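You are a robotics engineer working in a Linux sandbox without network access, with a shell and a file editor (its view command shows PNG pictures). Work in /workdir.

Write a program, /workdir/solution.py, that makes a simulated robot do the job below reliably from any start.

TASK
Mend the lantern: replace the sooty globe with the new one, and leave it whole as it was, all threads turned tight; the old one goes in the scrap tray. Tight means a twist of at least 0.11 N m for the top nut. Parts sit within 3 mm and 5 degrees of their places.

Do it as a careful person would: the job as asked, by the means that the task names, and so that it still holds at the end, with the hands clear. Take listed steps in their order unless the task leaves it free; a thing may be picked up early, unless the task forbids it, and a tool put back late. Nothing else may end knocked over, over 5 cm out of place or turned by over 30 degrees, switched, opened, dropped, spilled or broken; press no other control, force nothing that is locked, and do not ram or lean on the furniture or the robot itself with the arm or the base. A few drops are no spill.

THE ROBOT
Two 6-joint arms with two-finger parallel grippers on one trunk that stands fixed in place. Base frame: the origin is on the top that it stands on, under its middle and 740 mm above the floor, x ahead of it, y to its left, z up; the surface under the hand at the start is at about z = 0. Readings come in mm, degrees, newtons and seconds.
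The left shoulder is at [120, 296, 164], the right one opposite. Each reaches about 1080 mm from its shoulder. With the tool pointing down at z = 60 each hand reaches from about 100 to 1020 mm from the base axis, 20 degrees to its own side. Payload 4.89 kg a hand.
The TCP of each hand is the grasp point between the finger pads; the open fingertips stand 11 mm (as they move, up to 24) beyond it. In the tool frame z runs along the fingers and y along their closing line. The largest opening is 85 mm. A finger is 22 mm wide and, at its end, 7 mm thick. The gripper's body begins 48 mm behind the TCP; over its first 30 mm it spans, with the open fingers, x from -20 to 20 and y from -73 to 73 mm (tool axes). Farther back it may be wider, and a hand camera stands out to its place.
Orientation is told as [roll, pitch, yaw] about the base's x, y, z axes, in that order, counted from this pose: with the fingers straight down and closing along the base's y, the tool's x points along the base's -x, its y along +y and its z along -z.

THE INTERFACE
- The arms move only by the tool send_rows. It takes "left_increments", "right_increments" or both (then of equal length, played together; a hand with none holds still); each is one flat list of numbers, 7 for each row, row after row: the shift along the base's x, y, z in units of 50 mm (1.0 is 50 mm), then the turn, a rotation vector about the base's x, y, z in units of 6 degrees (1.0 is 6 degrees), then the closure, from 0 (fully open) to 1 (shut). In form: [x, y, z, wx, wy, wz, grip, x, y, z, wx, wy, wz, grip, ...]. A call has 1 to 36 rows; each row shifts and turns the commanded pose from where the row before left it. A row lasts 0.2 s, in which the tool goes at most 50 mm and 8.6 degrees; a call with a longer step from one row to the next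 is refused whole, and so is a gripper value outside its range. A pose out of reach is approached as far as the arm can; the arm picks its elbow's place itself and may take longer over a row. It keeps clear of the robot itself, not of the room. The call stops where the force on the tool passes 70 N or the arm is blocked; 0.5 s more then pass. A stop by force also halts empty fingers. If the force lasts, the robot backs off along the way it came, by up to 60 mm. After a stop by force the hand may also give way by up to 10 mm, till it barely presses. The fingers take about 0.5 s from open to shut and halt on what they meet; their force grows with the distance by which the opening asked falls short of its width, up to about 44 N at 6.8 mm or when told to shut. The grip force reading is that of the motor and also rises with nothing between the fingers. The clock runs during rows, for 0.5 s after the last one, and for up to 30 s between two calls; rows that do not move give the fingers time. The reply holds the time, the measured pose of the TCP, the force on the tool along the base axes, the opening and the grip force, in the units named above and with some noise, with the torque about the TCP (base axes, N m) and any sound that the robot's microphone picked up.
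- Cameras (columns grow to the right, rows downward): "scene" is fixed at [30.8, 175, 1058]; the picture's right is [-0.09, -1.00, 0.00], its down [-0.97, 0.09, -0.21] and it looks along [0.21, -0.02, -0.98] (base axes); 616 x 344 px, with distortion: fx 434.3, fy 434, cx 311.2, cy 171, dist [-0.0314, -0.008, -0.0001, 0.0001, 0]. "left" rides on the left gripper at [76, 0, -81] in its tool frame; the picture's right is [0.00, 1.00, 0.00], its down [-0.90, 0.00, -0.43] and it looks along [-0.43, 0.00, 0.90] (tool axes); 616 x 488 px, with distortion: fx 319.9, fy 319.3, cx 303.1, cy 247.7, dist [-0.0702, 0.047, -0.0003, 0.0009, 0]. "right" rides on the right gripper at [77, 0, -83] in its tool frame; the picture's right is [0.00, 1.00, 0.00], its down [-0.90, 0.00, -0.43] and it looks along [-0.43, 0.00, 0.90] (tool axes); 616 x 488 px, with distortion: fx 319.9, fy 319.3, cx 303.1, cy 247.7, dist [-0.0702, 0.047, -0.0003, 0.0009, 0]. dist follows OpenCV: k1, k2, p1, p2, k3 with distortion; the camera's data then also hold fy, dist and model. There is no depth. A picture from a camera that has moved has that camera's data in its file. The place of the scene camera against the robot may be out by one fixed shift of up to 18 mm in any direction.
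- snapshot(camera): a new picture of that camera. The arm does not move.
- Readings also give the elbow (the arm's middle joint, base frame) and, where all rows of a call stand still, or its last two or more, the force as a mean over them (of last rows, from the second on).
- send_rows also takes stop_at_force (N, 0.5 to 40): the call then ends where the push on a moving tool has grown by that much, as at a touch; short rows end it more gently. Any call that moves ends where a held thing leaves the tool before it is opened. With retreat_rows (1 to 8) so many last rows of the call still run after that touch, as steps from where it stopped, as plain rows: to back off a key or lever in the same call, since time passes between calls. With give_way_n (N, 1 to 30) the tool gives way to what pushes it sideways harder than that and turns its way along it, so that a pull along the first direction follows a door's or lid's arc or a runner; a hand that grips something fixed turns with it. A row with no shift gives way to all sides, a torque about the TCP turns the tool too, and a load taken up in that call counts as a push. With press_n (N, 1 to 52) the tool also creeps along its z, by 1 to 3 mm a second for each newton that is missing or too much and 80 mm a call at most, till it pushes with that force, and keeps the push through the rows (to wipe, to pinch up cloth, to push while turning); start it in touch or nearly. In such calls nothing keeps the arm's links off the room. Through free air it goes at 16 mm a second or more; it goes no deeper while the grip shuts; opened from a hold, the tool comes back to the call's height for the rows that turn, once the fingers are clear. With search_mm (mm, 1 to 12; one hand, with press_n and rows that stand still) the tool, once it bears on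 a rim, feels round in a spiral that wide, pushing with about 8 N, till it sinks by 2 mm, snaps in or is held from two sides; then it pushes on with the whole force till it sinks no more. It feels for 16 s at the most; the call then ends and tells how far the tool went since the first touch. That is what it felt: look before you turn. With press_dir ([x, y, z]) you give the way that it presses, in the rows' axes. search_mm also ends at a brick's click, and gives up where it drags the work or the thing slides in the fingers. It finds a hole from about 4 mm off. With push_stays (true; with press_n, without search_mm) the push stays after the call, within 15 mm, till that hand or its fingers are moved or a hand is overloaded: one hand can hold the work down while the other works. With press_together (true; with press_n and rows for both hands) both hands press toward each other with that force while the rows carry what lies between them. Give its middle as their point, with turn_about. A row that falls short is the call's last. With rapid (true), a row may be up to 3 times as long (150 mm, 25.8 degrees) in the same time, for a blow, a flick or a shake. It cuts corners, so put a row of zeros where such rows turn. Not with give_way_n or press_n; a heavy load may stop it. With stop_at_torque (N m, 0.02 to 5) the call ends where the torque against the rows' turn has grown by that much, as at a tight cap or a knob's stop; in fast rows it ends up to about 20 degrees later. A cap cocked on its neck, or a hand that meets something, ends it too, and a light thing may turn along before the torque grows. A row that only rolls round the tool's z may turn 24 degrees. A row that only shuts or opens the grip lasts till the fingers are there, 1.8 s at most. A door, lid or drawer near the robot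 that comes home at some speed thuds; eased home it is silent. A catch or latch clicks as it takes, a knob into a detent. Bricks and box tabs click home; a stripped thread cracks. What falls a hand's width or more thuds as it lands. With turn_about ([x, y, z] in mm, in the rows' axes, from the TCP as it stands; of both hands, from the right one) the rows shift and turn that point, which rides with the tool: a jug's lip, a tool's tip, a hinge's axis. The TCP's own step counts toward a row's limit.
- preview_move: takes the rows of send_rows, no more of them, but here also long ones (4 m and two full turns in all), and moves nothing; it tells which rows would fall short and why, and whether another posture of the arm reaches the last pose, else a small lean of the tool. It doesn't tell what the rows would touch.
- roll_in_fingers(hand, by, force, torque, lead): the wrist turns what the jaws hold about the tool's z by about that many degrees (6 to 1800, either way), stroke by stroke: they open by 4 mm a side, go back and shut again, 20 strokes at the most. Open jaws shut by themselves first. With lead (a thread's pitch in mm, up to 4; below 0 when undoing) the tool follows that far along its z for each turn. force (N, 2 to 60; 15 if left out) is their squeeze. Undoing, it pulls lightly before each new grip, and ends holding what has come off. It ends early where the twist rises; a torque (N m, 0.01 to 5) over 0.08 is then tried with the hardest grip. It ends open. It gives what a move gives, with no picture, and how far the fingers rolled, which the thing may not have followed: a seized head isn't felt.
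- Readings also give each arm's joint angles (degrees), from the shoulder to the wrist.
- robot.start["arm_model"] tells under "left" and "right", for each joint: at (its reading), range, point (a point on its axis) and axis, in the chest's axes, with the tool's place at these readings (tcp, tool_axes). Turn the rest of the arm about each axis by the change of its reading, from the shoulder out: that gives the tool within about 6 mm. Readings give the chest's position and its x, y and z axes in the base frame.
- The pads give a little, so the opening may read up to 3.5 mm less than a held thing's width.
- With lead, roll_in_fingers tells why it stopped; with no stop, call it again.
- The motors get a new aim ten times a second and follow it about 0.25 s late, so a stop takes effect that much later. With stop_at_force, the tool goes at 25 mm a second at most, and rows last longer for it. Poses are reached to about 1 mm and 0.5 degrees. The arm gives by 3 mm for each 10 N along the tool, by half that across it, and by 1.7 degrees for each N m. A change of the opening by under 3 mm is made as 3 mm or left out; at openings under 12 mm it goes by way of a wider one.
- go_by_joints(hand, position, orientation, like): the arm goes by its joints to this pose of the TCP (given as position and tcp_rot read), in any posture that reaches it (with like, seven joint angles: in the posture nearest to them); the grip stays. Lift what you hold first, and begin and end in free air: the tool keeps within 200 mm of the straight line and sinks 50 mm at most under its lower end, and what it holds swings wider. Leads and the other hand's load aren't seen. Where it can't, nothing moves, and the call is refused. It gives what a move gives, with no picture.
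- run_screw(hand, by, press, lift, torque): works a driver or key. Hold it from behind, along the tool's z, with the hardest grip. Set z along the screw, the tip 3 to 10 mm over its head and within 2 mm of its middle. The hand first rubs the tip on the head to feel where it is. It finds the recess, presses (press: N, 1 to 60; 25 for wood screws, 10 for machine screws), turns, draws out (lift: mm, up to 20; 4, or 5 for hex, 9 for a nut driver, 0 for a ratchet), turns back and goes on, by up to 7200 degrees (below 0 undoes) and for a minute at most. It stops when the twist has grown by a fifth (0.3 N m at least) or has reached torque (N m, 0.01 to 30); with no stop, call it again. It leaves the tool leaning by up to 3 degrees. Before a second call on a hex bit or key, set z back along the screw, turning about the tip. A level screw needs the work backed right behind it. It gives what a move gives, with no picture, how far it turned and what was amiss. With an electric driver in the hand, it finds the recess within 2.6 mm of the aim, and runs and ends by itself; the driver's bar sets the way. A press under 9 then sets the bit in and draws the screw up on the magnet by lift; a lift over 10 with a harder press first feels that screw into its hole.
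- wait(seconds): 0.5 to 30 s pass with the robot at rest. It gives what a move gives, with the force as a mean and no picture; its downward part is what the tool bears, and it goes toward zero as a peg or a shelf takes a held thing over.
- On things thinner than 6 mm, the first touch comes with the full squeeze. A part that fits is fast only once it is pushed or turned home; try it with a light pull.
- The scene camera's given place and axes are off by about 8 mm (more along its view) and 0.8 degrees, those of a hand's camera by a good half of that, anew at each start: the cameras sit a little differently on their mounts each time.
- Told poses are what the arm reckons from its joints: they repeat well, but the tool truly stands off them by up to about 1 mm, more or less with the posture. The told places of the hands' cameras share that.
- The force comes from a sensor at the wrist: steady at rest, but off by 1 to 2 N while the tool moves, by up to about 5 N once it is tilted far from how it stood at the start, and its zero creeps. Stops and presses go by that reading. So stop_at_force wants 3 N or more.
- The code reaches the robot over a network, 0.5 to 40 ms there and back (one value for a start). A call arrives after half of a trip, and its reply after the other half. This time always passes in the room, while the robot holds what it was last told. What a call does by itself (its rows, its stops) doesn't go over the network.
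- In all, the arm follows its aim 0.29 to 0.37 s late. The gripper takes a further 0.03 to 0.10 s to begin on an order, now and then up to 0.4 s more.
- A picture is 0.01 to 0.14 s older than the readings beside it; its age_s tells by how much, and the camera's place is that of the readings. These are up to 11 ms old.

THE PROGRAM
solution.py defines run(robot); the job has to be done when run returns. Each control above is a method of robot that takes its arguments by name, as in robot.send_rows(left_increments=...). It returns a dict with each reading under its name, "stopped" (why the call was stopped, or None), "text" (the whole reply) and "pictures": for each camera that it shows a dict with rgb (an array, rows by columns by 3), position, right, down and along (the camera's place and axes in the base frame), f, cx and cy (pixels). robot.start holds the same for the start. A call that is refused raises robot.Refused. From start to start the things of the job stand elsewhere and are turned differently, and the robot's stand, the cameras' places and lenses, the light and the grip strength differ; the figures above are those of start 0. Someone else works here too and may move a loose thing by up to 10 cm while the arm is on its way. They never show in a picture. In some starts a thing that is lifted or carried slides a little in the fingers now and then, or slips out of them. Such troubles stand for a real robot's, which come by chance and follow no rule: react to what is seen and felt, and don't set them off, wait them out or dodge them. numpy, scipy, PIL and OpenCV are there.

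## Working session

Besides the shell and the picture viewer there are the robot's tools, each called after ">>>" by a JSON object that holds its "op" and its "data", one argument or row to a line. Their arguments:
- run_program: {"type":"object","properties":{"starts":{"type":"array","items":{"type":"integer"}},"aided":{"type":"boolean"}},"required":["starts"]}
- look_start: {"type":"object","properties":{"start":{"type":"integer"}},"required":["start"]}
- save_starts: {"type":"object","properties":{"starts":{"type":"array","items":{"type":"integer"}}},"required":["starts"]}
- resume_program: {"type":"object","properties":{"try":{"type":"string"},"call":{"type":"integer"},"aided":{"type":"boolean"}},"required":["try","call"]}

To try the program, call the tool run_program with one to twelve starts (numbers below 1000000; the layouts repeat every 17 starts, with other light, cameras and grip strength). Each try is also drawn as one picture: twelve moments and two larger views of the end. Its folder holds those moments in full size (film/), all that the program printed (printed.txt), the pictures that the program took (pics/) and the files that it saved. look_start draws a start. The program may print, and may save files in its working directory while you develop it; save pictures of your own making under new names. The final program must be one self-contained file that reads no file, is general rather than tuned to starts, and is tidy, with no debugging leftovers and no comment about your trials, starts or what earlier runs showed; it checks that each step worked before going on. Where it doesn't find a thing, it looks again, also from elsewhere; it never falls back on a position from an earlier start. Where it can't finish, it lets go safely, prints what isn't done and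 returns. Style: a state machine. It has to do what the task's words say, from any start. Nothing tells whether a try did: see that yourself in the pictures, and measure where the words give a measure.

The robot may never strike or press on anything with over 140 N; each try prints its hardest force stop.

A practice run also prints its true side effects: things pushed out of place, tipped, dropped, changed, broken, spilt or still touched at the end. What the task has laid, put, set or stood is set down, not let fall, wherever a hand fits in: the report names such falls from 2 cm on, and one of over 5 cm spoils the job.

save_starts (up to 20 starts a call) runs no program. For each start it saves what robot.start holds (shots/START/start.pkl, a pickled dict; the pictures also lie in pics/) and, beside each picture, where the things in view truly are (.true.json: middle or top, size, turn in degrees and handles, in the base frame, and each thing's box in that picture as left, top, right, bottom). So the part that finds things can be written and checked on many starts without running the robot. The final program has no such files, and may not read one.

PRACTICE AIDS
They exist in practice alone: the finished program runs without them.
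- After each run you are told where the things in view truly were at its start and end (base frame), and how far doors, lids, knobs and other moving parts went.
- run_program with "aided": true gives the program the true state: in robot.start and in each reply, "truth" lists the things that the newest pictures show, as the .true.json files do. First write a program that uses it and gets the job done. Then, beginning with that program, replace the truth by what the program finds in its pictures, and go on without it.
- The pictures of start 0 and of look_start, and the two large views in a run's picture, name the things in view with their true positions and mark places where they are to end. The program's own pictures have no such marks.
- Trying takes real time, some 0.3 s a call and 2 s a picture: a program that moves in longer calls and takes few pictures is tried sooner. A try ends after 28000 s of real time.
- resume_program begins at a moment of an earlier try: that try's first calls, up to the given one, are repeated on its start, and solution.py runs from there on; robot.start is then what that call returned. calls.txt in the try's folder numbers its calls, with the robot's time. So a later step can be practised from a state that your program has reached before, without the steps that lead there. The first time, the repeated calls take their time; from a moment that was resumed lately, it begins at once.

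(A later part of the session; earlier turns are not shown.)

```bash
cd /workdir && ls runs; ls runs/015_start0* runs/015_start0*/film; python lg.py 015_start0 0 400 200
```

```text
002_start0
003_start0
004_start0
005_start0
006_start0
007_start0
008_start0
009_start0
010_start0
011_start0
012_start15
012_start2
012_start4
012_start7
013_start0
014_start0
015_start0
015_start15
015_start2
015_start7
runs/015_start0:
calls.txt
film
film.png
log.pkl
log.txt
pics
printed.txt
solution.py

runs/015_start0/film:
00_0s.png
01_28s.png
02_55s.png
03_82s.png
04_111s.png
05_144s.png
06_171s.png
07_216s.png
08_274s.png
09_340s.png
10_433s.png
11_515s.png
1 1.7 survey/use/tr l x5 [370.1,439.7,400.2] [0.0,0.0,0.0] F[0.1,0.0,0.1] T-0.01 g85.1/0.0
3 4.8 survey/tr r x12 [329.6,-299.7,400.1] [0.2,29.8,0.3] F[0.2,0.1,0.0] T0.0 g85.1/0.2
4 survey..4 survey SNAP tank[203,116,97]y-94t0 new[294,-84,35]y-116t0 hood[203,116,165]y-94t0 nut[203,116,194]y-94t0 soo[203,116,119]y-94t0 tray[280,450,13]y-90t0
5 7.0 survey/use/tr r x7 [369.8,-439.7,400.2] [-0.2,-0.1,0.0] F[-0.2,0.3,-0.1] T0.01 g85.1/0.1
7 10.1 survey/tr l x12 [330.0,139.6,400.0] [0.1,29.8,0.0] F[-0.1,-0.9,0.2] T-0.13 g85.1/0.0
8 survey..8 survey SNAP 
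10 12.6 survey/tr l x9 [399.9,380.0,400.3] [-0.1,19.9,0.1] F[-0.1,-0.5,0.0] T-0.04 g85.1/0.1
11 survey..11 survey SNAP 
12 14.5 survey/use/tr l x6 [370.1,440.1,400.2] [0.0,-0.2,0.0] F[-0.1,-0.1,-0.1] T0.0 g85.1/0.1
14 17.8 survey/tr r x13 [400.3,-59.5,399.7] [0.1,20.0,0.0] F[0.0,-0.7,-0.3] T-0.03 g85.1/0.0
15 survey..15 survey SNAP 
 * search 4 58 [199.85 116.53 6.72] d [-4.15 22.53 6.72] sup 0.89
 * search 4 58 [199.83 116.63 6.61] d [ 3.83 -1.37 6.61] sup 0.90
 * search 4 58 [200.87 121. -14.74] d [-11.13 -3. -14.74] sup 0.87
 * search 4 58 [ -6.19 -3.23 -11.11] d [ 1.81 -1.23 -11.11] sup 0.32
 * search 4 58 [ -5.36 -2.87 -10.3 ] d [-25.36 25.13 -10.3 ] sup 0.30
 * search 4 58 [200.88 121. -14.73] d [ 8.88 -7. -14.73] sup 0.87
 * search 4 58 [200.87 121. -14.74] d [-11.13 -3. -14.74] sup 0.87
 * search 4 58 [200.88 121. -14.73] d [ 12.88 5. -14.73] sup 0.86
 * search 4 58 [204.72 120.61 -13.55] d [ 0.72 -1.39 -13.55] sup 0.85
 * search 4 58 [204.73 120.64 -13.5 ] d [-11.27 -23.36 -13.5 ] sup 0.85
 * search 4 58 [204.72 120.62 -13.54] d [ 14.72 10.62 -13.54] sup 0.85
 * search 4 58 [204.72 120.63 -13.53] d [ -7.28 -13.37 -13.53] sup 0.85
 * search 4 58 [204.72 120.62 -13.54] d [ -3.28 -15.38 -13.54] sup 0.85
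 * search 4 58 [200.91 116.08 0.85] d [-3.09 10.08 0.85] sup 0.86
 * search 4 58 [200.93 116.07 0.87] d [ 4.93 -13.93 0.87] sup 0.86
 * search 4 58 [198.74 118.96 -12.67] d [-21.26 24.96 -12.67] sup 0.42
 * search 4 58 [200.92 116.08 0.86] d [-1.08 4.08 0.86] sup 0.86
 * search 4 58 [198.02 120.5 -19.75] d [-25.98 26.5 -19.75] sup 0.33
 * search 4 58 [200.92 116.08 0.86] d [2.92 0.08 0.86] sup 0.86
 * search 1 29 [291.83 -81.23 -1. ] d [-0.17 0.77 -1. ] sup 0.99
 * search 1 29 [292.13 -78.87 -14.76] d [ 0.13 -6.87 -14.76] sup 0.98
 * search 1 29 [293.44 -83.82 -2.07] d [-0.56 0.18 -2.07] sup 1.00
16 plan../use/tr r x13 [370.2,-439.7,399.9] [0.0,-0.1,-0.1] F[0.2,1.0,0.1] T-0.01 g85.1/0.0
21 unscrew../overlook/tr l x15 [243.2,82.7,400.0] [0.0,-0.1,-41.2] F[0.0,0.4,0.3] T-0.01 g85.1/0.0
22 unscrew..past_load SNAP 
 * search 4 58 [210.12 116.93 -11.89] d [ -5.88 6.93 -11.89] sup 0.93
 * search 4 58 [210.13 116.93 -11.9 ] d [ 2.13 -1.07 -11.9 ] sup 0.93
24 unscrew../calibrate/tr l x7 [209.5,117.7,245.2] [0.0,-0.1,-40.6] F[-0.4,0.1,0.6] T0.02 g85.1/0.1
25 unscrew../calibrate/go l x2 [209.6,117.6,245.4] [0.0,-0.1,-40.6] F[-0.2,0.3,0.5] T0.02 g85.1/0.0
26 unscrew..calibrate SNAP 
27 unscrew../calibrate/go l x7 [209.6,117.1,245.2] [0.1,-0.2,79.6] F[-0.5,-0.1,0.3] T0.0 g85.1/0.0
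28 unscrew..calibrate SNAP 
29 unscrew../calibrate/go l x12 [209.3,117.0,244.9] [-0.1,-0.2,-160.5] F[-0.2,0.1,-0.2] T0.01 g85.1/0.1
30 unscrew..calibrate SNAP 
 * calibrate 4 58 [207.68 119.02 0. ] d [-2.45 2.09 0. ] sup 0.95 mount [ -0. 1.02 -12.54 -0.22 -0.01 -0. ]
 * calibrate 4 58 [203.86 116.71 0. ] d [-3.82 -2.32 0. ] sup 0.88 mount [ -4.88 -0.07 -14.1 -0.26 0.01 0.23]
 * calibrate 4 58 [203.87 116.68 0. ] d [ 0.01 -0.03 0. ] sup 0.94
 * calibrate 4 58 [203.82 116.82 0. ] d [-0.04 0.11 0. ] sup 0.92
 * calibrate 4 58 [203.95 116.68 0. ] d [ 0.09 -0.03 0. ] sup 0.90
 * calibrate 4 58 [203.74 116.61 0. ] d [-0.12 -0.1 0. ] sup 0.82
31 43.5 unscrew/close_in/go l x5 [203.6,116.4,233.7] [-0.1,-0.3,168.7] F[-0.1,0.2,0.0] T0.02 g85.1/0.0
32 unscrew..close_in SNAP 
 * sight 4 58 [203.48 116.74 0. ] d [-0.38 0.03 0. ] sup 0.79
33 44.7 unscrew/close_in/go l x2 [203.4,116.6,228.5] [-0.1,-0.2,168.8] F[0.0,0.0,0.1] T0.02 g85.1/0.1
34 46.6 unscrew/close_in/feel l x6 {saf: 3.5} [203.5,116.6,210.9] [-0.1,-0.3,168.8] F[-0.3,0.0,0.5] T0.01 g85.1/0.1
35 unscrew..close_in SNAP 
 * sight 4 58 [203.68 116.53 0. ] d [ 0.2 -0.2 0. ] sup 0.81
36 47.8 unscrew/close_in/settle l x2 [203.5,116.6,210.9] [-0.1,-0.3,168.8] F[-0.3,0.2,0.4] T0.0 g85.1/0.0
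37 49.5 unscrew/clasp/grip l x2 [203.4,116.1,211.1] [-0.1,-0.3,168.8] F[-0.1,-0.4,0.6] T0.0 g25.0/42.9
38 50.6 unscrew l x2 {press_n: 12} [203.4,116.1,211.0] [-0.1,-0.2,168.7] F[-3.1,3.0,16.1] T-0.02 g25.0/43.2
39 54.7 unscrew l x17 {press_n: 12} [203.4,116.4,211.1] [-0.1,-0.2,-131.4] F[-2.6,1.9,11.0] T-0.01 g25.0/43.4
40 56.2 unscrew/grip l x2 [203.3,116.4,211.1] [-0.1,-0.2,-131.4] F[-0.2,0.0,0.4] T0.0 g25.0/27.3
41 61.3 unscrew l x22 {press_n: 4,sat: 0.1} [203.4,116.0,211.9] [0.0,0.3,108.9] F[-1.3,-2.4,5.3] T-0.03 g25.0/27.2
42 63.0 unscrew/regrip/grip l x2 [203.4,116.0,211.9] [-0.1,0.2,108.9] F[-0.2,0.2,0.1] T-0.01 g60.2/0.0
43 66.9 unscrew/regrip/go l x16 [203.3,116.2,209.6] [0.0,-0.1,169.2] F[-0.1,0.3,0.0] T0.01 g60.2/0.1
44 68.0 unscrew/regrip/go l x2 [204.4,116.1,212.4] [0.0,-0.1,168.7] F[0.0,0.2,-0.1] T-0.02 g60.2/0.1
45 unscrew../clasp/grip l x2 [204.4,116.3,212.7] [0.2,-0.1,168.7] F[-0.4,-2.9,-0.2] T-0.03 g25.0/25.6
46 76.3 unscrew l x27 {press_n: 4,sat: 0.1} [203.6,115.7,213.5] [0.1,0.2,108.7] F[-1.3,-4.1,4.9] T-0.01 g25.0/25.4
47 78.4 unscrew/regrip/grip l x2 [203.6,115.3,213.4] [0.0,0.2,108.7] F[-0.2,0.1,0.1] T0.0 g60.2/0.0
48 82.3 unscrew/regrip/go l x16 [203.8,116.1,210.8] [-0.1,-0.1,169.0] F[-0.5,0.0,0.0] T0.0 g60.2/0.1
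49 unscrew../clasp/grip l x2 [203.8,116.3,211.1] [0.1,0.0,169.0] F[-0.3,-2.8,0.3] T0.0 g25.0/25.2
50 90.6 unscrew l x27 {press_n: 4,sat: 0.1} [203.4,116.1,211.7] [0.0,0.2,109.0] F[-1.3,-3.4,5.0] T0.0 g25.0/25.7
51 92.3 unscrew/regrip/grip l x2 [203.4,116.1,211.6] [0.0,0.2,109.1] F[-0.4,0.1,0.2] T-0.01 g59.5/0.1
52 96.2 unscrew/regrip/go l x16 [203.6,116.5,211.6] [-0.1,-0.2,168.9] F[-0.2,0.1,0.3] T0.0 g59.5/0.1
53 unscrew../clasp/grip l x2 [203.5,116.1,211.6] [-0.1,-0.2,168.8] F[-0.3,-0.1,0.3] T-0.01 g25.0/25.1
54 104.5 unscrew l x27 {press_n: 4,sat: 0.1} [203.6,116.0,212.1] [-0.2,0.0,108.9] F[-1.0,0.1,2.5] T-0.01 g25.0/24.8
55 105.8 unscrew/regrip/grip l x2 [203.6,117.0,210.9] [-0.2,0.0,108.9] F[-0.4,0.0,0.1] T0.0 g59.5/0.1
56 109.7 unscrew/regrip/go l x16 [203.6,116.6,212.7] [-0.1,-0.1,169.0] F[0.2,0.2,0.1] T-0.02 g59.5/0.1
57 unscrew../clasp/grip l x2 [203.6,116.2,212.8] [0.0,-0.1,169.0] F[-0.2,-0.1,0.4] T-0.02 g25.0/25.5
58 117.3 unscrew l x27 {press_n: 4,sat: 0.1} [203.6,116.5,213.3] [0.0,0.0,108.9] F[-1.4,0.9,5.1] T-0.02 g25.0/25.6
59 119.4 unscrew/regrip/grip l x2 [203.6,116.5,213.3] [0.0,0.0,108.9] F[-0.6,-0.1,0.2] T0.0 g59.5/0.1
60 123.3 unscrew/regrip/go l x16 [203.4,116.4,213.6] [0.0,0.0,168.9] F[-0.4,-0.2,-0.1] T-0.01 g59.5/0.1
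61 unscrew../clasp/grip l x2 [203.4,116.4,213.8] [0.0,0.0,168.9] F[-0.3,-0.4,0.0] T-0.03 g24.3/25.1
62 130.9 unscrew l x27 {press_n: 4,sat: 0.1} [203.4,116.3,215.0] [0.1,-0.1,108.9] F[-1.0,0.5,2.9] T-0.03 g24.3/25.9
63 132.2 unscrew/regrip/grip l x2 [203.5,116.3,214.0] [0.1,-0.1,108.9] F[-0.1,-0.2,-0.1] T0.0 g59.5/0.1
64 136.1 unscrew/regrip/go l x16 [203.6,116.2,214.8] [-0.1,-0.2,168.6] F[0.0,0.0,-0.3] T-0.01 g59.5/0.1
65 unscrew../clasp/grip l x2 [203.7,116.3,215.0] [-0.1,-0.2,168.6] F[0.0,0.0,0.2] T-0.01 g24.3/25.0
66 144.3 unscrew l x27 {press_n: 4,sat: 0.1} [203.9,116.2,215.7] [0.0,-0.2,108.9] F[-1.4,1.1,5.8] T-0.02 g24.3/25.9
67 146.4 unscrew/holds_fast/feel l x14 {saf: 3.0} [203.9,116.2,215.7] [0.0,-0.2,108.9] F[-0.7,0.2,-0.4] T0.02 g24.3/25.2 STOP 8 force on
68 147.5 unscrew/holds_fast l x2 [203.9,116.2,215.7] [0.0,-0.2,108.9] F[-0.4,-0.1,0.3] T0.03 g24.3/25.6
69 148.8 unscrew/regrip/grip l x2 [203.9,116.2,215.7] [0.0,-0.2,108.9] F[-0.5,0.1,0.1] T0.0 g59.5/0.0
70 152.7 unscrew/regrip/go l x16 [203.7,116.7,216.7] [0.0,0.1,168.8] F[0.0,0.0,-0.3] T-0.02 g59.5/0.0
71 unscrew../clasp/grip l x2 [203.7,116.5,216.8] [0.1,0.1,168.8] F[0.0,0.1,0.0] T-0.01 g24.3/25.6
72 160.8 unscrew l x27 {press_n: 4,sat: 0.1} [204.2,116.4,217.0] [0.1,0.1,108.8] F[-0.8,0.5,3.0] T-0.03 g24.3/25.5
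73 164.3 unscrew/holds_fast/feel l x14 {saf: 3.0} [203.8,116.5,222.1] [0.1,0.1,108.8] F[-0.3,-0.4,-0.5] T-0.02 g24.3/24.9
74 165.4 unscrew/lift/feel l x2 {saf: 4.5} [204.1,116.4,225.0] [0.1,0.1,108.8] F[-0.4,0.1,-0.6] T-0.01 g24.3/25.6
75 unscrew..past_load SNAP tank[204,116,97]y-94t0 hood[204,117,165]y-93t0 nut[204,116,208]y153t0 soo[204,117,119]y-94t0
 * look_past_load 1 12 [204.15 116.49 199.24] d [0.17 0.05 1.24] lean [0. 0.02] sup 0.57
76 unscrew../rise/go l x4 [203.7,116.6,319.9] [0.1,0.1,108.8] F[-0.5,0.0,-0.8] T-0.01 g24.3/25.4
79 171.4 park/overlook/tr l x19 [414.2,208.8,319.6] [0.1,-0.1,-11.8] F[-0.6,-0.2,-0.2] T0.01 g24.3/25.4
80 park..past_load SNAP nut[414,209,303]y33t0
 * look_past_load 1 12 [414.4 208.91 293.57] d [ 0.07 0.22 -0.26] lean [-0.05 -0.2 ] sup 0.49
81 174.8 park/set_down/tr l x13 [360.1,219.8,55.6] [0.1,-0.1,-11.8] F[0.0,-0.1,-0.1] T0.03 g24.3/25.6
82 park..past_load SNAP nut[360,220,39]y33t0
 * look_past_load 1 12 [360.34 220.09 29.76] d [0.04 0.18 0.19] lean [-0.07 -0.21] sup 0.81
83 176.3 park/set_down/go l x4 [360.6,219.6,35.4] [0.1,-0.1,-11.8] F[0.0,-0.1,-0.1] T0.03 g24.3/25.0
84 178.6 park/set_down/feel l x15 {saf: 3.5} [360.5,219.6,26.8] [0.1,-0.1,-11.8] F[-0.3,0.2,0.4] T0.01 g24.3/25.1 STOP 9 force on
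85 park../let_go/grip l x2 [360.5,219.6,26.8] [0.1,-0.1,-11.8] F[-0.1,0.0,0.3] T0.02 g85.1/0.0
86 181.2 park/set_down/go l x2 [360.0,219.7,65.4] [0.1,-0.1,-11.7] F[-0.1,-0.2,-0.5] T-0.03 g85.1/0.0
87 park..set_down SNAP nut[361,220,10]y33t0
 * sight 1 12 [361.11 220.57 0. ] d [0.37 0.68 0. ] sup 0.76
91 take../rise/go l x8 [359.7,219.8,319.7] [0.1,-0.1,-11.8] F[-0.4,-0.1,-0.2] T-0.02 g85.1/0.0
92 take../overlook/tr l x8 [245.7,80.4,319.9] [0.0,-0.1,-41.1] F[0.1,0.2,0.1] T0.0 g85.1/0.0
93 take..past_load SNAP 
 * sight 3 58 [204.24 117.35 0. ] d [0.56 0.81 0. ] sup 0.96
94 187.9 take/close_in/tr l x7 [204.3,117.0,223.9] [0.0,0.0,-41.1] F[-0.3,-0.1,0.6] T0.02 g85.1/0.1
95 take..close_in SNAP 
 * sight 3 58 [204.27 117.53 0. ] d [0.02 0.18 0. ] sup 0.88
96 189.1 take/close_in/go l x2 [204.1,117.1,219.1] [0.0,-0.1,-41.1] F[-0.2,-0.2,0.4] T0.01 g85.1/0.1
97 191.8 take/close_in/feel l x10 {saf: 3.5} [204.4,116.9,186.1] [0.0,-0.1,-41.1] F[0.0,0.1,0.2] T0.03 g85.1/0.2
98 take..close_in SNAP 
 * sight 3 58 [204.09 117.69 0. ] d [-0.18 0.17 0. ] sup 0.79
99 192.9 take/close_in/settle l x2 [204.4,117.0,186.1] [0.0,-0.1,-41.1] F[0.1,-0.2,0.1] T0.03 g85.1/0.1
100 194.0 take/close_in/settle l x2 [204.4,117.9,186.2] [0.0,-0.1,-41.1] F[0.0,-0.1,0.4] T0.02 g85.1/0.0
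101 195.5 take/clasp/grip l x2 [204.1,117.1,186.3] [-0.1,-0.1,-41.1] F[-1.0,-3.6,2.5] T0.0 g41.9/25.6
102 199.2 take/lift/feel l x15 {saf: 4.5} [204.5,118.4,240.4] [-0.1,-0.1,-41.1] F[-0.2,-0.2,-0.8] T-0.02 g41.9/25.7
103 take..past_load SNAP tank[204,117,97]y-94t0 hood[204,118,219]y-93t0 soo[204,118,119]y-94t0
 * look_past_load 1 49 [205.2 118.92 199.1 ] d [ 0.71 -0.07 -0.3 ] lean [-0.15 0.04] sup 0.82
104 take../rise/go l x4 [204.0,118.8,336.4] [-0.1,-0.1,-41.1] F[-0.2,-0.1,-1.1] T-0.02 g41.9/25.1
107 203.7 park/overlook/tr l x11 [398.4,-8.9,336.5] [0.0,-0.1,-64.6] F[-0.3,0.2,-0.6] T-0.01 g41.9/25.7
108 park..past_load SNAP hood[399,-9,315]y-117t0
 * look_past_load 1 49 [399.67 -8.73 295.17] d [ 0.35 -0.05 -0.03] lean [0.02 0.06] sup 0.86
109 207.0 park/set_down/tr l x13 [373.8,40.1,71.9] [0.0,-0.1,-64.6] F[-0.2,0.1,-0.6] T0.03 g41.6/24.8
110 park..past_load SNAP hood[374,40,50]y-115t0
 * look_past_load 1 49 [374.84 40.63 30.62] d [-0.23 0.35 0.05] lean [0.08 0.14] sup 0.87
111 208.6 park/set_down/go l x4 [373.7,40.3,52.1] [0.0,-0.1,-64.6] F[0.0,0.1,-0.5] T0.01 g41.6/24.8
112 211.3 park/set_down/feel l x15 {saf: 3.5} [374.2,39.7,41.2] [0.0,-0.1,-64.6] F[-0.6,0.1,0.7] T0.01 g41.6/24.7 STOP 11 force on
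113 park../let_go/grip l x2 [374.2,39.7,41.1] [0.0,-0.1,-64.6] F[-0.6,0.0,0.5] T0.01 g85.1/0.0
114 213.8 park/set_down/go l x3 [374.0,40.1,83.9] [0.0,-0.2,-64.6] F[0.0,0.0,-0.1] T-0.01 g85.1/0.1
115 park..set_down SNAP hood[375,40,20]y-114t0
 * sight 1 49 [375.12 40.2 0. ] d [-0.12 -0.03 0. ] sup 0.92
117 plan/arm_for/stance/can_reach PREVIEW left hand would fall short: row 5 (row 5: the arm would meet the robots body; short by 27.0 mm and 0.0 degrees; no clear posture reaches the last pose from he
121 take../rise/go l x7 [373.3,40.2,319.7] [0.0,-0.1,-64.6] F[-0.4,0.2,-0.2] T0.0 g85.1/0.0
122 take../overlook/tr l x6 [245.5,82.4,319.3] [0.2,0.1,-40.9] F[0.2,0.0,-0.1] T-0.01 g85.1/0.0
123 take..past_load SNAP 
 * sight 2 58 [204.5 116.95 0. ] d [ 0.41 -0.75 0. ] sup 0.72
124 220.1 take/close_in/tr l x7 [204.7,117.1,224.0] [0.1,0.0,-40.9] F[0.1,0.2,0.3] T0.03 g85.1/0.0
125 take..close_in SNAP 
 * sight 2 58 [204.55 117.21 0. ] d [0.04 0.26 0. ] sup 0.74
126 221.2 take/close_in/go l x2 [204.8,118.0,219.0] [0.1,0.0,-40.9] F[-0.3,0.1,0.3] T0.01 g85.1/0.1
127 225.3 take/close_in/feel l x17 {saf: 3.5} [205.1,117.8,156.6] [0.1,0.0,-40.9] F[-0.1,0.0,0.5] T0.02 g85.1/0.0
128 take..close_in SNAP 
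 * sight 2 58 [204.5 117.34 0. ] d [-0.05 0.14 0. ] sup 0.62
129 226.4 take/close_in/settle l x2 [205.0,117.8,156.6] [0.1,0.0,-40.9] F[0.0,0.0,0.5] T0.02 g85.1/0.1
130 227.5 take/close_in/settle l x2 [204.3,117.4,156.4] [0.1,0.0,-40.9] F[-0.4,0.4,0.2] T0.01 g85.1/0.0
131 229.7 take/clasp/grip l x2 [204.3,117.4,156.7] [0.1,-0.1,-40.9] F[-0.3,0.4,0.2] T0.01 g57.6/25.8
132 236.4 take/lift/feel l x30 {saf: 4.5} [203.6,117.3,272.5] [0.1,-0.1,-40.9] F[-0.1,0.3,-0.8] T-0.01 g57.6/24.9
133 take..past_load SNAP soo[203,118,235]y-93t0
 * look_past_load 1 29 [204.41 118.03 199.48] d [ 0.61 0.78 -0.02] lean [-0.36 -0.37] sup 1.00
134 take../rise/go l x4 [203.9,117.4,368.3] [0.1,0.0,-40.9] F[-0.4,-0.2,-0.5] T-0.02 g57.6/25.2
135 plan/stance/can_reach PREVIEW left hand would fall short: row 6 (row 6: the arm would meet the robots body; short by 27.0 mm and 0.0 degrees; no clear posture reaches the last pose from here; it d
137 scrap/work_yaw/stance/can_reach PREVIEW left hand would fall short: row 6 (row 6: the arm would meet the robots body; short by 27.0 mm and 0.0 degrees; no clear posture reaches the last pose from 
140 242.3 scrap/overlook/tr l x18 [331.0,453.0,368.6] [0.1,0.2,1.3] F[-0.2,-0.3,-0.7] T-0.01 g57.6/25.3
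141 scrap..past_load SNAP soo[330,453,331]y-51t0
 * look_past_load 1 29 [331.34 453.91 295.8 ] d [ 0.61 -0.16 0.22] lean [ 0.17 -0.17] sup 0.98
142 245.8 scrap/set_down/tr l x13 [275.9,451.4,107.1] [-0.1,0.3,1.4] F[-0.2,-0.2,-0.3] T0.01 g57.6/25.1
< truncated lines 211-219 >
... F[0.0,-0.1,0.1] T0.0 g85.1/0.0
154 take../overlook/tr l x19 [326.3,-123.9,319.9] [0.0,0.1,-51.0] F[0.0,0.4,0.4] T-0.01 g85.1/0.0
155 take..past_load SNAP 
 * sight 1 29 [294.06 -83.74 0. ] d [ 1.58 -2.42 0. ] sup 1.00
156 261.5 take/close_in/tr l x9 [293.1,-84.1,99.3] [0.0,0.2,-51.0] F[-0.2,0.1,0.4] T0.01 g85.1/0.1
157 take..close_in SNAP 
 * sight 1 29 [294.23 -83.45 0. ] d [0.18 0.3 0. ] sup 0.99
158 262.6 take/close_in/go l x2 [293.6,-83.3,94.7] [0.0,0.1,-51.0] F[-0.6,0.5,0.2] T0.0 g85.1/0.0
159 264.7 take/close_in/feel l x7 {saf: 3.5} [294.0,-83.5,72.5] [0.0,0.1,-51.0] F[-0.4,-0.4,0.5] T0.0 g85.1/0.1
160 take..close_in SNAP 
 * sight 1 29 [294.35 -83.38 0. ] d [0.12 0.07 0. ] sup 0.94
161 265.9 take/close_in/settle l x2 [294.1,-83.6,72.5] [0.0,0.1,-51.0] F[-0.2,0.0,0.5] T0.0 g85.1/0.0
162 267.9 take/clasp/grip l x2 [294.1,-83.5,72.6] [0.1,0.1,-51.0] F[-0.1,-0.2,1.1] T-0.01 g57.6/25.7
163 269.3 take/lift/feel l x4 {saf: 4.5} [293.9,-83.4,84.9] [0.1,0.1,-51.0] F[-0.1,0.1,-0.2] T-0.02 g57.6/25.7
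164 take..past_load SNAP new[294,-84,47]y-117t0
 * look_past_load 1 29 [295.3 -83.36 12.06] d [ 1.14 -0.08 0.16] lean [-0.28 -0.13] sup 0.95
165 take../rise/go l x9 [293.6,-83.3,367.7] [0.1,0.2,-51.0] F[-0.1,0.0,-0.7] T-0.01 g57.6/25.2
169 seat../overlook/tr l x9 [245.7,80.7,367.7] [0.0,0.0,-40.8] F[-0.1,-0.3,-0.7] T0.0 g57.6/25.4
170 seat..past_load SNAP new[246,80,330]y-106t0
 * look_past_load 1 29 [246.84 80.72 294.79] d [-0.24 -0.1 -0.07] lean [-0.3 -0.2] sup 0.82
 * sight 1 58 [204.18 116.98 0. ] d [-0.33 -0.36 0. ] sup 0.92
171 276.6 seat/line_up/tr l x7 [203.3,116.0,278.5] [0.0,0.4,-40.9] F[-0.3,-0.1,-0.2] T0.01 g57.6/25.9
172 seat..past_load SNAP new[203,116,241]y-106t0
 * look_past_load 1 29 [204.19 116.37 205.76] d [0.14 0.03 0.18] lean [-0.09 -0.01] sup 0.83
 * sight 1 58 [204.23 117.28 0. ] d [0.05 0.31 0. ] sup 0.89
173 277.8 seat/line_up/settle l x2 [203.4,117.0,272.2] [0.0,0.4,-40.9] F[-0.4,0.3,-0.5] T0.03 g57.6/25.6
174 282.9 seat/slide_down/feel l x22 {saf: 3.5} [203.3,116.5,167.7] [0.0,0.4,-40.9] F[-0.2,-0.2,-0.2] T0.0 g57.6/25.9
175 285.6 seat/slide_down/feel l x14 {saf: 3.5} [203.4,116.2,156.7] [0.0,0.3,-40.9] F[-0.3,-0.2,0.8] T0.02 g57.6/25.7 STOP 11 force on
 * slide new globe True -0.04 [-0.3 -0.2 0.8]
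176 seat../let_go/grip l x2 [203.4,116.2,156.7] [0.0,0.3,-40.9] F[-0.4,-0.1,0.4] T0.01 g85.1/0.1
177 288.4 seat/go l x4 [203.0,116.4,244.8] [0.0,0.3,-40.9] F[0.3,-0.1,0.0] T-0.01 g85.1/0.0
178 seat..ck_seated SNAP new[203,117,119]y-106t0
 * sight 2 58 [204.29 117.41 0. ] d [0.07 0.13 0. ] sup 0.87
 * check_seated 1 29 [203.71 118.4 84.33] d [-0.59 0.99 0.33] lean [0.83 0.15] sup 0.54
 * seated new globe [-0.59 0.99 0.33] 0.85 0.54
183 take../rise/go l x3 [203.2,116.5,320.0] [0.0,0.3,-40.9] F[-0.1,-0.3,-0.1] T-0.01 g85.1/0.2
184 take../overlook/tr l x9 [399.1,-9.4,320.0] [-0.1,-0.1,-64.5] F[-0.4,0.0,0.1] T0.01 g85.1/0.0
185 take..past_load SNAP 
 * sight 1 49 [375.06 39.64 0. ] d [-0.06 -0.55 0. ] sup 0.90
186 295.0 take/close_in/tr l x10 [374.8,39.9,69.2] [-0.1,-0.1,-64.5] F[-0.3,-0.4,0.5] T0.02 g85.1/0.1
187 take..close_in SNAP 
 * sight 1 49 [375.35 40.29 0. ] d [0.29 0.65 0. ] sup 0.92
188 296.1 take/close_in/go l x2 [375.0,40.6,64.1] [-0.1,-0.1,-64.5] F[-0.4,0.0,0.4] T0.03 g85.1/0.1
189 298.2 take/close_in/feel l x7 {saf: 3.5} [375.6,40.7,41.7] [-0.1,-0.1,-64.5] F[-0.4,0.0,0.1] T0.02 g85.1/0.1
190 take..close_in SNAP 
 * sight 1 49 [375.22 40.48 0. ] d [-0.13 0.19 0. ] sup 0.90
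191 299.4 take/close_in/settle l x2 [375.6,40.8,41.6] [-0.1,-0.1,-64.5] F[-0.3,0.0,0.2] T0.02 g85.1/0.1
192 300.5 take/close_in/settle l x2 [374.9,40.7,40.6] [-0.1,-0.1,-64.5] F[-0.1,-0.1,0.2] T0.02 g85.1/0.1
193 302.0 take/clasp/grip l x2 [374.9,40.7,40.6] [-0.1,-0.1,-64.5] F[-0.3,0.1,0.8] T0.03 g41.6/25.1
194 303.5 take/lift/feel l x4 {saf: 4.5} [374.9,39.8,52.3] [-0.1,-0.1,-64.5] F[-0.3,0.2,-0.5] T-0.02 g41.6/25.8
195 take..past_load SNAP hood[376,39,31]y-114t0
 * look_past_load 1 49 [376. 40.36 11.86] d [0.78 0.79 0.56] lean [0.29 0.21] sup 0.88
196 take../rise/go l x9 [374.8,40.2,335.9] [-0.1,-0.1,-64.5] F[-0.3,-0.1,-1.1] T-0.02 g41.6/26.0
200 seat../overlook/tr l x8 [245.1,81.3,335.6] [0.0,-0.2,-40.9] F[0.0,-0.3,-0.6] T0.0 g40.6/22.9
201 seat..past_load SNAP hood[246,81,314]y-87t0
 * look_past_load 1 49 [246.96 81.77 294.62] d [ 0.97 -0.5 -0.55] lean [ 0.09 -0.19] sup 0.89
 * sight 2 58 [204.33 117.11 0. ] d [ 0.03 -0.3 0. ] sup 0.71
202 310.6 seat/line_up/tr l x7 [202.1,116.7,247.0] [0.0,-0.2,-40.9] F[-0.1,0.1,-0.4] T0.0 g40.6/23.3
203 seat..past_load SNAP hood[203,116,226]y-87t0
 * look_past_load 1 49 [203.69 116.53 206.24] d [-0.27 -0.63 0.23] lean [-0.01 -0.26] sup 0.84
 * sight 2 58 [204.51 116.92 0. ] d [ 0.19 -0.19 0. ] sup 0.93
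204 311.8 seat/line_up/settle l x2 [203.2,116.4,241.2] [0.0,-0.2,-40.9] F[-0.5,0.0,-0.3] T0.02 g40.6/23.0
205 312.9 seat/line_up/settle l x2 [202.3,117.6,240.9] [0.0,-0.2,-40.9] F[-0.5,-0.2,-0.2] T0.02 g40.6/23.3
206 313.9 seat/line_up/settle l x2 [203.3,117.3,240.5] [0.0,-0.2,-40.9] F[-0.6,0.1,-0.5] T0.01 g40.6/23.2
207 321.8 seat/slide_down/feel l x36 {saf: 3.5} [203.3,117.3,186.6] [0.0,-0.2,-40.9] F[0.3,0.3,-0.1] T0.03 g40.6/23.0
208 323.0 seat/slide_down/feel l x6 {saf: 3.5} [203.5,117.2,185.7] [0.0,-0.2,-40.9] F[-0.6,0.2,0.7] T0.01 g40.6/23.3 STOP 3 force on
 * slide hood True -0.06 [-0.6 0.2 0.7]
209 seat../let_go/grip l x2 [203.5,117.2,185.6] [0.0,-0.2,-40.9] F[-0.1,0.0,0.6] T0.02 g85.1/0.1
210 325.8 seat/go l x3 [203.0,117.5,244.7] [0.0,-0.2,-40.9] F[-0.3,-0.2,0.2] T-0.03 g85.1/0.0
211 seat..ck_seated SNAP hood[204,117,165]y-87t0
 * sight 3 58 [204.63 117.19 0. ] d [0.11 0.27 0. ] sup 0.98
 * check_seated 1 49 [204.73 117.25 144.95] d [ 0.1 0.06 -0.05] lean [-0.07 0.13] sup 0.85
 * seated hood [ 0.1 0.06 -0.05] 0.15 0.85
216 take../rise/go l x3 [203.2,117.6,320.1] [0.0,-0.2,-40.9] F[-0.1,0.0,0.0] T-0.01 g85.1/0.1
217 take../overlook/tr l x9 [415.3,209.7,319.8] [0.1,0.2,-11.9] F[-0.3,-0.3,0.1] T-0.01 g85.1/0.0
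218 take..past_load SNAP 
 * sight 1 12 [361.57 220.44 0. ] d [ 0.46 -0.13 0. ] sup 0.95
219 332.7 take/close_in/tr l x11 [361.8,220.2,50.1] [0.1,0.2,-11.9] F[-0.2,-0.1,0.3] T0.03 g85.1/0.0
220 take..close_in SNAP 
 * sight 1 12 [361.08 220.49 0. ] d [-0.5 0.05 0. ] sup 0.79
221 333.8 take/close_in/go l x2 [361.8,220.1,44.8] [0.1,0.2,-11.9] F[-0.3,0.0,0.8] T0.02 g85.1/0.0
222 335.7 take/close_in/feel l x6 {saf: 3.5} [360.9,220.2,27.3] [0.1,0.2,-11.9] F[0.0,0.1,0.4] T0.02 g85.1/0.0
223 take..close_in SNAP 
 * sight 1 12 [361.25 220.39 0. ] d [ 0.17 -0.1 0. ] sup 0.85
224 336.9 take/close_in/settle l x2 [361.0,220.2,27.3] [0.1,0.2,-11.9] F[-0.2,0.1,0.2] T0.02 g85.1/0.0
225 338.4 take/clasp/grip l x2 [361.9,220.3,27.2] [0.1,0.2,-11.9] F[-0.5,0.0,0.5] T0.01 g24.3/25.0
226 340.0 take/lift/feel l x5 {saf: 4.5} [361.7,220.3,39.0] [0.1,0.2,-11.9] F[-0.3,0.2,-0.5] T-0.03 g24.3/26.1
227 take..past_load SNAP nut[361,220,22]y33t0
 * look_past_load 1 12 [361.09 220.6 12.78] d [0.04 0.21 0.78] lean [-0.02 -0. ] sup 0.78
228 take../rise/go l x9 [361.1,220.2,322.0] [0.1,0.3,-11.9] F[-0.4,0.1,-0.8] T-0.02 g24.3/25.7
232 screw../overlook/tr l x19 [187.2,169.7,321.7] [0.0,0.0,109.0] F[-0.1,0.3,-0.2] T-0.01 g24.3/25.7
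233 screw..past_load SNAP nut[187,169,301]y154t0
 * look_past_load 1 12 [187.45 169.19 291.51] d [ 0.18 0.07 -3.97] lean [ 0.23 -0.03] sup 0.72
 * sight 3 58 [204.65 117.25 0. ] d [0.02 0.06 0. ] sup 0.86
234 screw../rise/go l x2 [187.4,169.9,325.7] [0.0,0.0,109.0] F[-0.1,0.0,-0.3] T0.0 g24.3/25.8
235 350.4 screw/line_up/tr l x7 [204.4,118.2,236.3] [0.1,0.3,109.0] F[-0.4,0.3,-0.2] T0.03 g24.3/25.9
236 screw..past_load SNAP nut[205,117,215]y154t0
 * look_past_load 1 12 [204.8 117.56 206.03] d [ 0.15 0.04 -0.08] lean [-0.09 -0.01] sup 0.42
 * sight 3 58 [204.6 117.29 0. ] d [-0.04 0.04 0. ] sup 0.92
237 351.6 screw/line_up/settle l x2 [204.9,118.1,230.3] [0.1,0.3,109.0] F[-0.4,0.1,-0.1] T0.02 g24.3/25.6
238 352.7 screw/line_up/settle l x2 [204.9,118.1,230.4] [0.1,0.3,109.0] F[0.0,-0.1,0.2] T0.02 g24.3/25.6
239 353.8 screw/line_up/settle l x2 [203.8,118.0,230.2] [0.1,0.3,109.0] F[-0.2,0.0,-0.2] T0.0 g24.3/25.6
240 356.8 screw/feel l x18 {saf: 3.5} [203.4,117.5,221.1] [0.1,0.3,109.0] F[0.2,-0.7,0.1] T-0.01 g24.3/25.6 STOP 13 force on
241 366.3 screw l x26 {press_n: 4,sat: 0.08} [202.8,116.8,219.9] [0.4,-0.1,168.6] F[-1.8,-3.3,2.1] T0.01 g24.3/25.7
242 367.4 screw/holds_fast/feel l x14 {saf: 3.0} [202.8,116.8,219.9] [0.4,0.0,168.5] F[-1.5,-1.5,0.3] T0.0 g24.3/25.5 STOP 3 force on
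243 368.5 screw/holds_fast l x2 [203.0,116.9,219.9] [0.5,-0.1,169.0] F[-2.4,-1.7,0.2] T-0.03 g24.3/25.6
244 369.8 screw/regrip/grip l x2 [203.2,117.9,220.1] [0.5,-0.1,169.0] F[-0.2,-0.1,0.0] T0.0 g59.5/0.1
245 373.7 screw/regrip/go l x16 [204.0,117.2,216.5] [0.0,0.2,109.7] F[-0.1,0.3,0.3] T0.01 g59.5/0.0
246 screw../clasp/grip l x2 [203.6,117.0,216.6] [0.1,0.1,109.7] F[-0.3,0.0,0.2] T0.0 g24.3/24.9
247 382.4 screw l x27 {press_n: 4,sat: 0.08} [203.4,116.9,215.6] [0.1,0.0,169.3] F[-0.6,0.5,3.3] T0.01 g24.3/25.6
248 383.6 screw/regrip/grip l x2 [203.3,116.8,214.7] [0.1,0.0,169.3] F[-0.2,0.2,0.3] T-0.01 g59.5/0.1
249 387.6 screw/regrip/go l x16 [203.4,116.9,213.5] [0.1,-0.1,109.3] F[-0.4,0.1,0.2] T0.0 g59.5/0.1
250 388.6 screw/regrip/go l x2 [204.6,117.6,215.8] [0.1,0.0,109.3] F[-0.5,-0.3,0.2] T-0.01 g59.5/0.1
251 screw../clasp/grip l x2 [204.1,117.3,215.8] [0.0,0.0,109.2] F[-3.4,0.0,0.9] T0.0 g24.3/25.4
252 397.4 screw l x27 {press_n: 4,sat: 0.08} [204.3,117.1,215.2] [0.0,-0.2,168.9] F[-4.0,0.7,3.9] T0.0 g24.3/26.1
253 399.6 screw/regrip/grip l x2 [203.7,117.0,214.6] [0.0,-0.2,168.7] F[-0.4,0.0,0.2] T0.0 g59.5/0.1
254 403.5 screw/regrip/go l x16 [205.0,117.4,212.9] [0.0,0.2,109.3] F[-0.5,0.1,0.3] T0.01 g59.5/0.1
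255 screw../clasp/grip l x2 [204.6,117.0,212.9] [0.2,0.1,109.3] F[-3.1,0.2,0.6] T0.01 g24.3/25.7
256 411.1 screw l x27 {press_n: 4,sat: 0.08} [204.4,117.1,211.8] [-0.1,0.2,169.0] F[-1.8,0.6,3.3] T0.02 g24.3/25.1
257 412.4 screw/regrip/grip l x2 [205.0,117.1,211.0] [-0.1,0.2,169.0] F[-0.1,0.4,0.6] T0.01 g59.5/0.0
258 416.3 screw/regrip/go l x16 [205.3,117.4,212.6] [0.2,0.1,109.3] F[0.0,0.1,0.1] T-0.01 g59.5/0.0
259 screw../clasp/grip l x2 [204.6,117.0,212.5] [0.0,0.3,109.3] F[-0.6,0.1,0.1] T-0.01 g24.3/25.4
260 425.8 screw l x27 {press_n: 4,sat: 0.08} [204.6,117.1,211.8] [-0.1,0.3,169.1] F[-1.2,0.6,2.8] T0.01 g24.3/25.5
261 427.1 screw/regrip/grip l x2 [204.8,117.2,210.5] [-0.1,0.3,169.1] F[0.0,0.2,0.3] T0.01 g59.5/0.0
262 430.9 screw/regrip/go l x16 [204.6,117.6,211.5] [-0.1,0.0,109.2] F[0.0,0.1,0.1] T-0.01 g59.5/0.1
263 screw../clasp/grip l x2 [204.3,117.4,211.5] [0.0,0.0,109.2] F[0.1,0.0,0.3] T0.0 g24.3/25.3
264 440.8 screw l x27 {press_n: 4,sat: 0.08} [204.4,117.4,210.6] [0.0,0.1,168.8] F[-0.9,1.0,3.3] T0.04 g24.3/25.8
265 442.1 screw/regrip/grip l x2 [204.7,117.4,209.3] [-0.1,0.1,169.0] F[0.1,0.2,0.2] T0.01 g59.5/0.1
266 446.0 screw/regrip/go l x16 [204.6,117.6,211.2] [-0.2,0.0,109.3] F[-0.2,-0.2,0.1] T-0.02 g59.5/0.0
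267 screw../clasp/grip l x2 [204.4,117.5,211.3] [-0.2,0.0,109.2] F[-0.3,-0.1,0.2] T-0.03 g24.3/25.6
268 462.1 screw l x36 {press_n: 4,sat: 0.08} [204.6,117.4,210.7] [-0.2,0.2,-102.1] F[-0.7,0.9,2.9] T0.02 g24.3/25.2
269 466.0 screw l x16 {press_n: 4,sat: 0.08} [204.7,117.2,210.2] [-0.2,0.2,169.5] F[-1.0,0.5,3.2] T0.01 g24.3/25.1
270 467.3 screw/regrip/grip l x2 [204.8,117.3,209.3] [-0.2,0.2,169.5] F[-0.3,0.1,0.1] T0.0 g59.5/0.1
271 471.2 screw/regrip/go l x16 [204.6,117.6,210.1] [0.0,0.1,109.1] F[0.2,0.2,0.1] T-0.01 g59.5/0.2
272 screw../clasp/grip l x2 [204.6,117.5,210.2] [0.0,0.1,109.1] F[-0.5,0.4,0.1] T-0.02 g24.3/25.4
273 476.6 screw l x36 {press_n: 4,sat: 0.08} [204.6,117.5,210.0] [0.0,0.1,49.0] F[0.2,-0.1,0.3] T-0.08 g24.3/25.4 STOP 11 torque grew
274 478.0 screw/let_go/grip l x2 [204.6,117.6,209.9] [0.1,0.1,49.5] F[0.1,0.1,0.0] T0.0 g85.1/0.0
275 479.1 screw/go l x2 [204.3,117.7,245.3] [0.0,0.1,49.5] F[-0.4,0.3,-0.1] T-0.03 g85.1/0.0
279 481.6 tighten/close_in/go l x9 [204.6,117.6,233.4] [0.2,0.1,109.4] F[0.1,0.3,0.6] T0.02 g85.1/0.0
280 tighten..close_in SNAP tank[205,117,97]y-94t0 new[204,118,119]y-107t0 hood[205,118,164]y-88t0 nut[205,117,194]y154t0
 * sight 4 58 [205.66 118.15 0. ] d [1.06 0.87 0. ] sup 0.78
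281 482.8 tighten/close_in/go l x2 [205.7,118.4,229.1] [0.1,0.1,109.3] F[-0.2,0.0,0.4] T0.01 g85.1/0.0
282 484.7 tighten/close_in/feel l x6 {saf: 3.5} [205.6,118.4,210.4] [0.2,0.1,109.3] F[-0.2,-0.3,0.2] T0.0 g85.1/0.1
283 tighten..close_in SNAP 
 * sight 4 58 [205.7 118.23 0. ] d [0.04 0.08 0. ] sup 0.81
284 485.9 tighten/close_in/settle l x2 [205.6,118.4,210.5] [0.2,0.1,109.3] F[-0.3,0.1,0.4] T0.0 g85.1/0.0
285 487.4 tighten/clasp/grip l x2 [205.4,118.0,210.4] [0.2,0.0,109.6] F[-3.1,-0.4,1.0] T0.02 g24.3/42.6
286 488.4 tighten l x2 {press_n: 12} [205.2,117.9,210.2] [0.2,0.1,109.6] F[-6.6,-0.7,13.9] T0.03 g24.3/43.2
287 490.4 tighten l x6 {press_n: 12} [205.0,117.9,210.0] [0.2,0.3,101.8] F[-5.6,2.7,11.8] T0.08 g24.3/43.2
288 491.6 tighten l x3 {press_n: 12} [205.3,118.0,210.0] [0.3,0.3,98.9] F[-5.4,2.5,11.4] T0.14 g24.3/43.1
289 492.9 tighten l x3 {press_n: 12} [205.2,118.1,209.9] [0.3,0.3,96.0] F[-3.7,2.6,11.7] T0.17 g24.3/42.7
290 494.2 tighten l x3 {press_n: 12} [205.3,118.3,209.8] [0.1,0.3,93.0] F[-3.0,2.5,11.4] T0.16 g24.3/44.2
291 495.5 tighten l x3 {press_n: 12} [205.4,118.3,209.8] [0.2,0.3,90.0] F[-2.7,1.9,10.7] T0.24 g24.3/43.1
292 497.4 tighten/let_go/grip l x2 [205.3,118.3,209.6] [0.1,0.3,90.0] F[0.0,0.0,0.1] T0.0 g85.1/0.0
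293 498.5 tighten/go l x2 [205.3,118.5,240.5] [0.1,0.3,89.5] F[0.2,0.2,-0.1] T-0.03 g85.1/0.0
294 499.6 tighten/go l x2 [205.9,118.4,245.4] [0.1,-0.2,90.0] F[-0.2,0.0,-0.1] T-0.02 g85.1/0.0
299 inspect../rise/go l x3 [205.9,118.4,320.3] [0.1,-0.2,90.0] F[0.1,0.3,-0.2] T-0.01 g85.1/0.2
300 inspect../overlook/tr l x20 [248.3,82.3,320.2] [0.1,0.1,-40.6] F[-0.3,0.4,0.0] T0.0 g85.1/0.1
301 inspect..past_load SNAP tank[205,118,97]y-95t0 new[205,118,119]y-108t0 hood[206,118,164]y-89t0 nut[205,118,194]y136t0
 * sight 4 58 [206.5 118.67 0. ] d [0.8 0.44 0. ] sup 0.92
302 507.2 inspect/go l x4 [208.3,118.4,245.0] [0.1,0.1,-40.6] F[0.0,0.1,0.6] T0.0 g85.1/0.0
303 inspect..ck_seated SNAP 
 * sight 4 58 [206.15 118.88 0. ] d [-0.35 0.21 0. ] sup 0.85
 * check_seated 1 49 [206.41 118.94 144.89] d [ 0.26 0.05 -0.11] lean [0.16 0.17] sup 0.59
 * seated hood [ 0.26 0.05 -0.11] 0.24 0.59
304 inspect..ck_seated SNAP 
 * sight 4 58 [206.13 118.81 0. ] d [-0.02 -0.07 0. ] sup 0.84
 * check_seated 1 12 [205.1 119. 185.69] d [-1.03 0.19 1.69] lean [-0.8 0.07] sup 0.73
 * seated top nut [-1.03 0.19 1.69] 0.80 0.73
308 inspect../rise/go l x3 [207.6,118.6,320.4] [0.1,-0.2,-40.6] F[-0.3,0.0,0.0] T-0.02 g85.1/0.0
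309 512.4 inspect/overlook/tr l x15 [315.1,491.7,319.9] [-0.1,-0.2,46.3] F[-0.2,0.1,0.2] T0.02 g85.1/0.1
310 inspect..past_load SNAP 
 * sight 1 29 [275.37 452.37 4. ] d [-0.23 0.39 0. ] sup 0.93
311 515.2 inspect/tr l x10 [371.6,439.7,400.7] [0.1,-0.2,0.1] F[-0.2,0.5,-0.1] T-0.01 g85.1/0.0
 * PRINT The lantern is mended.
```

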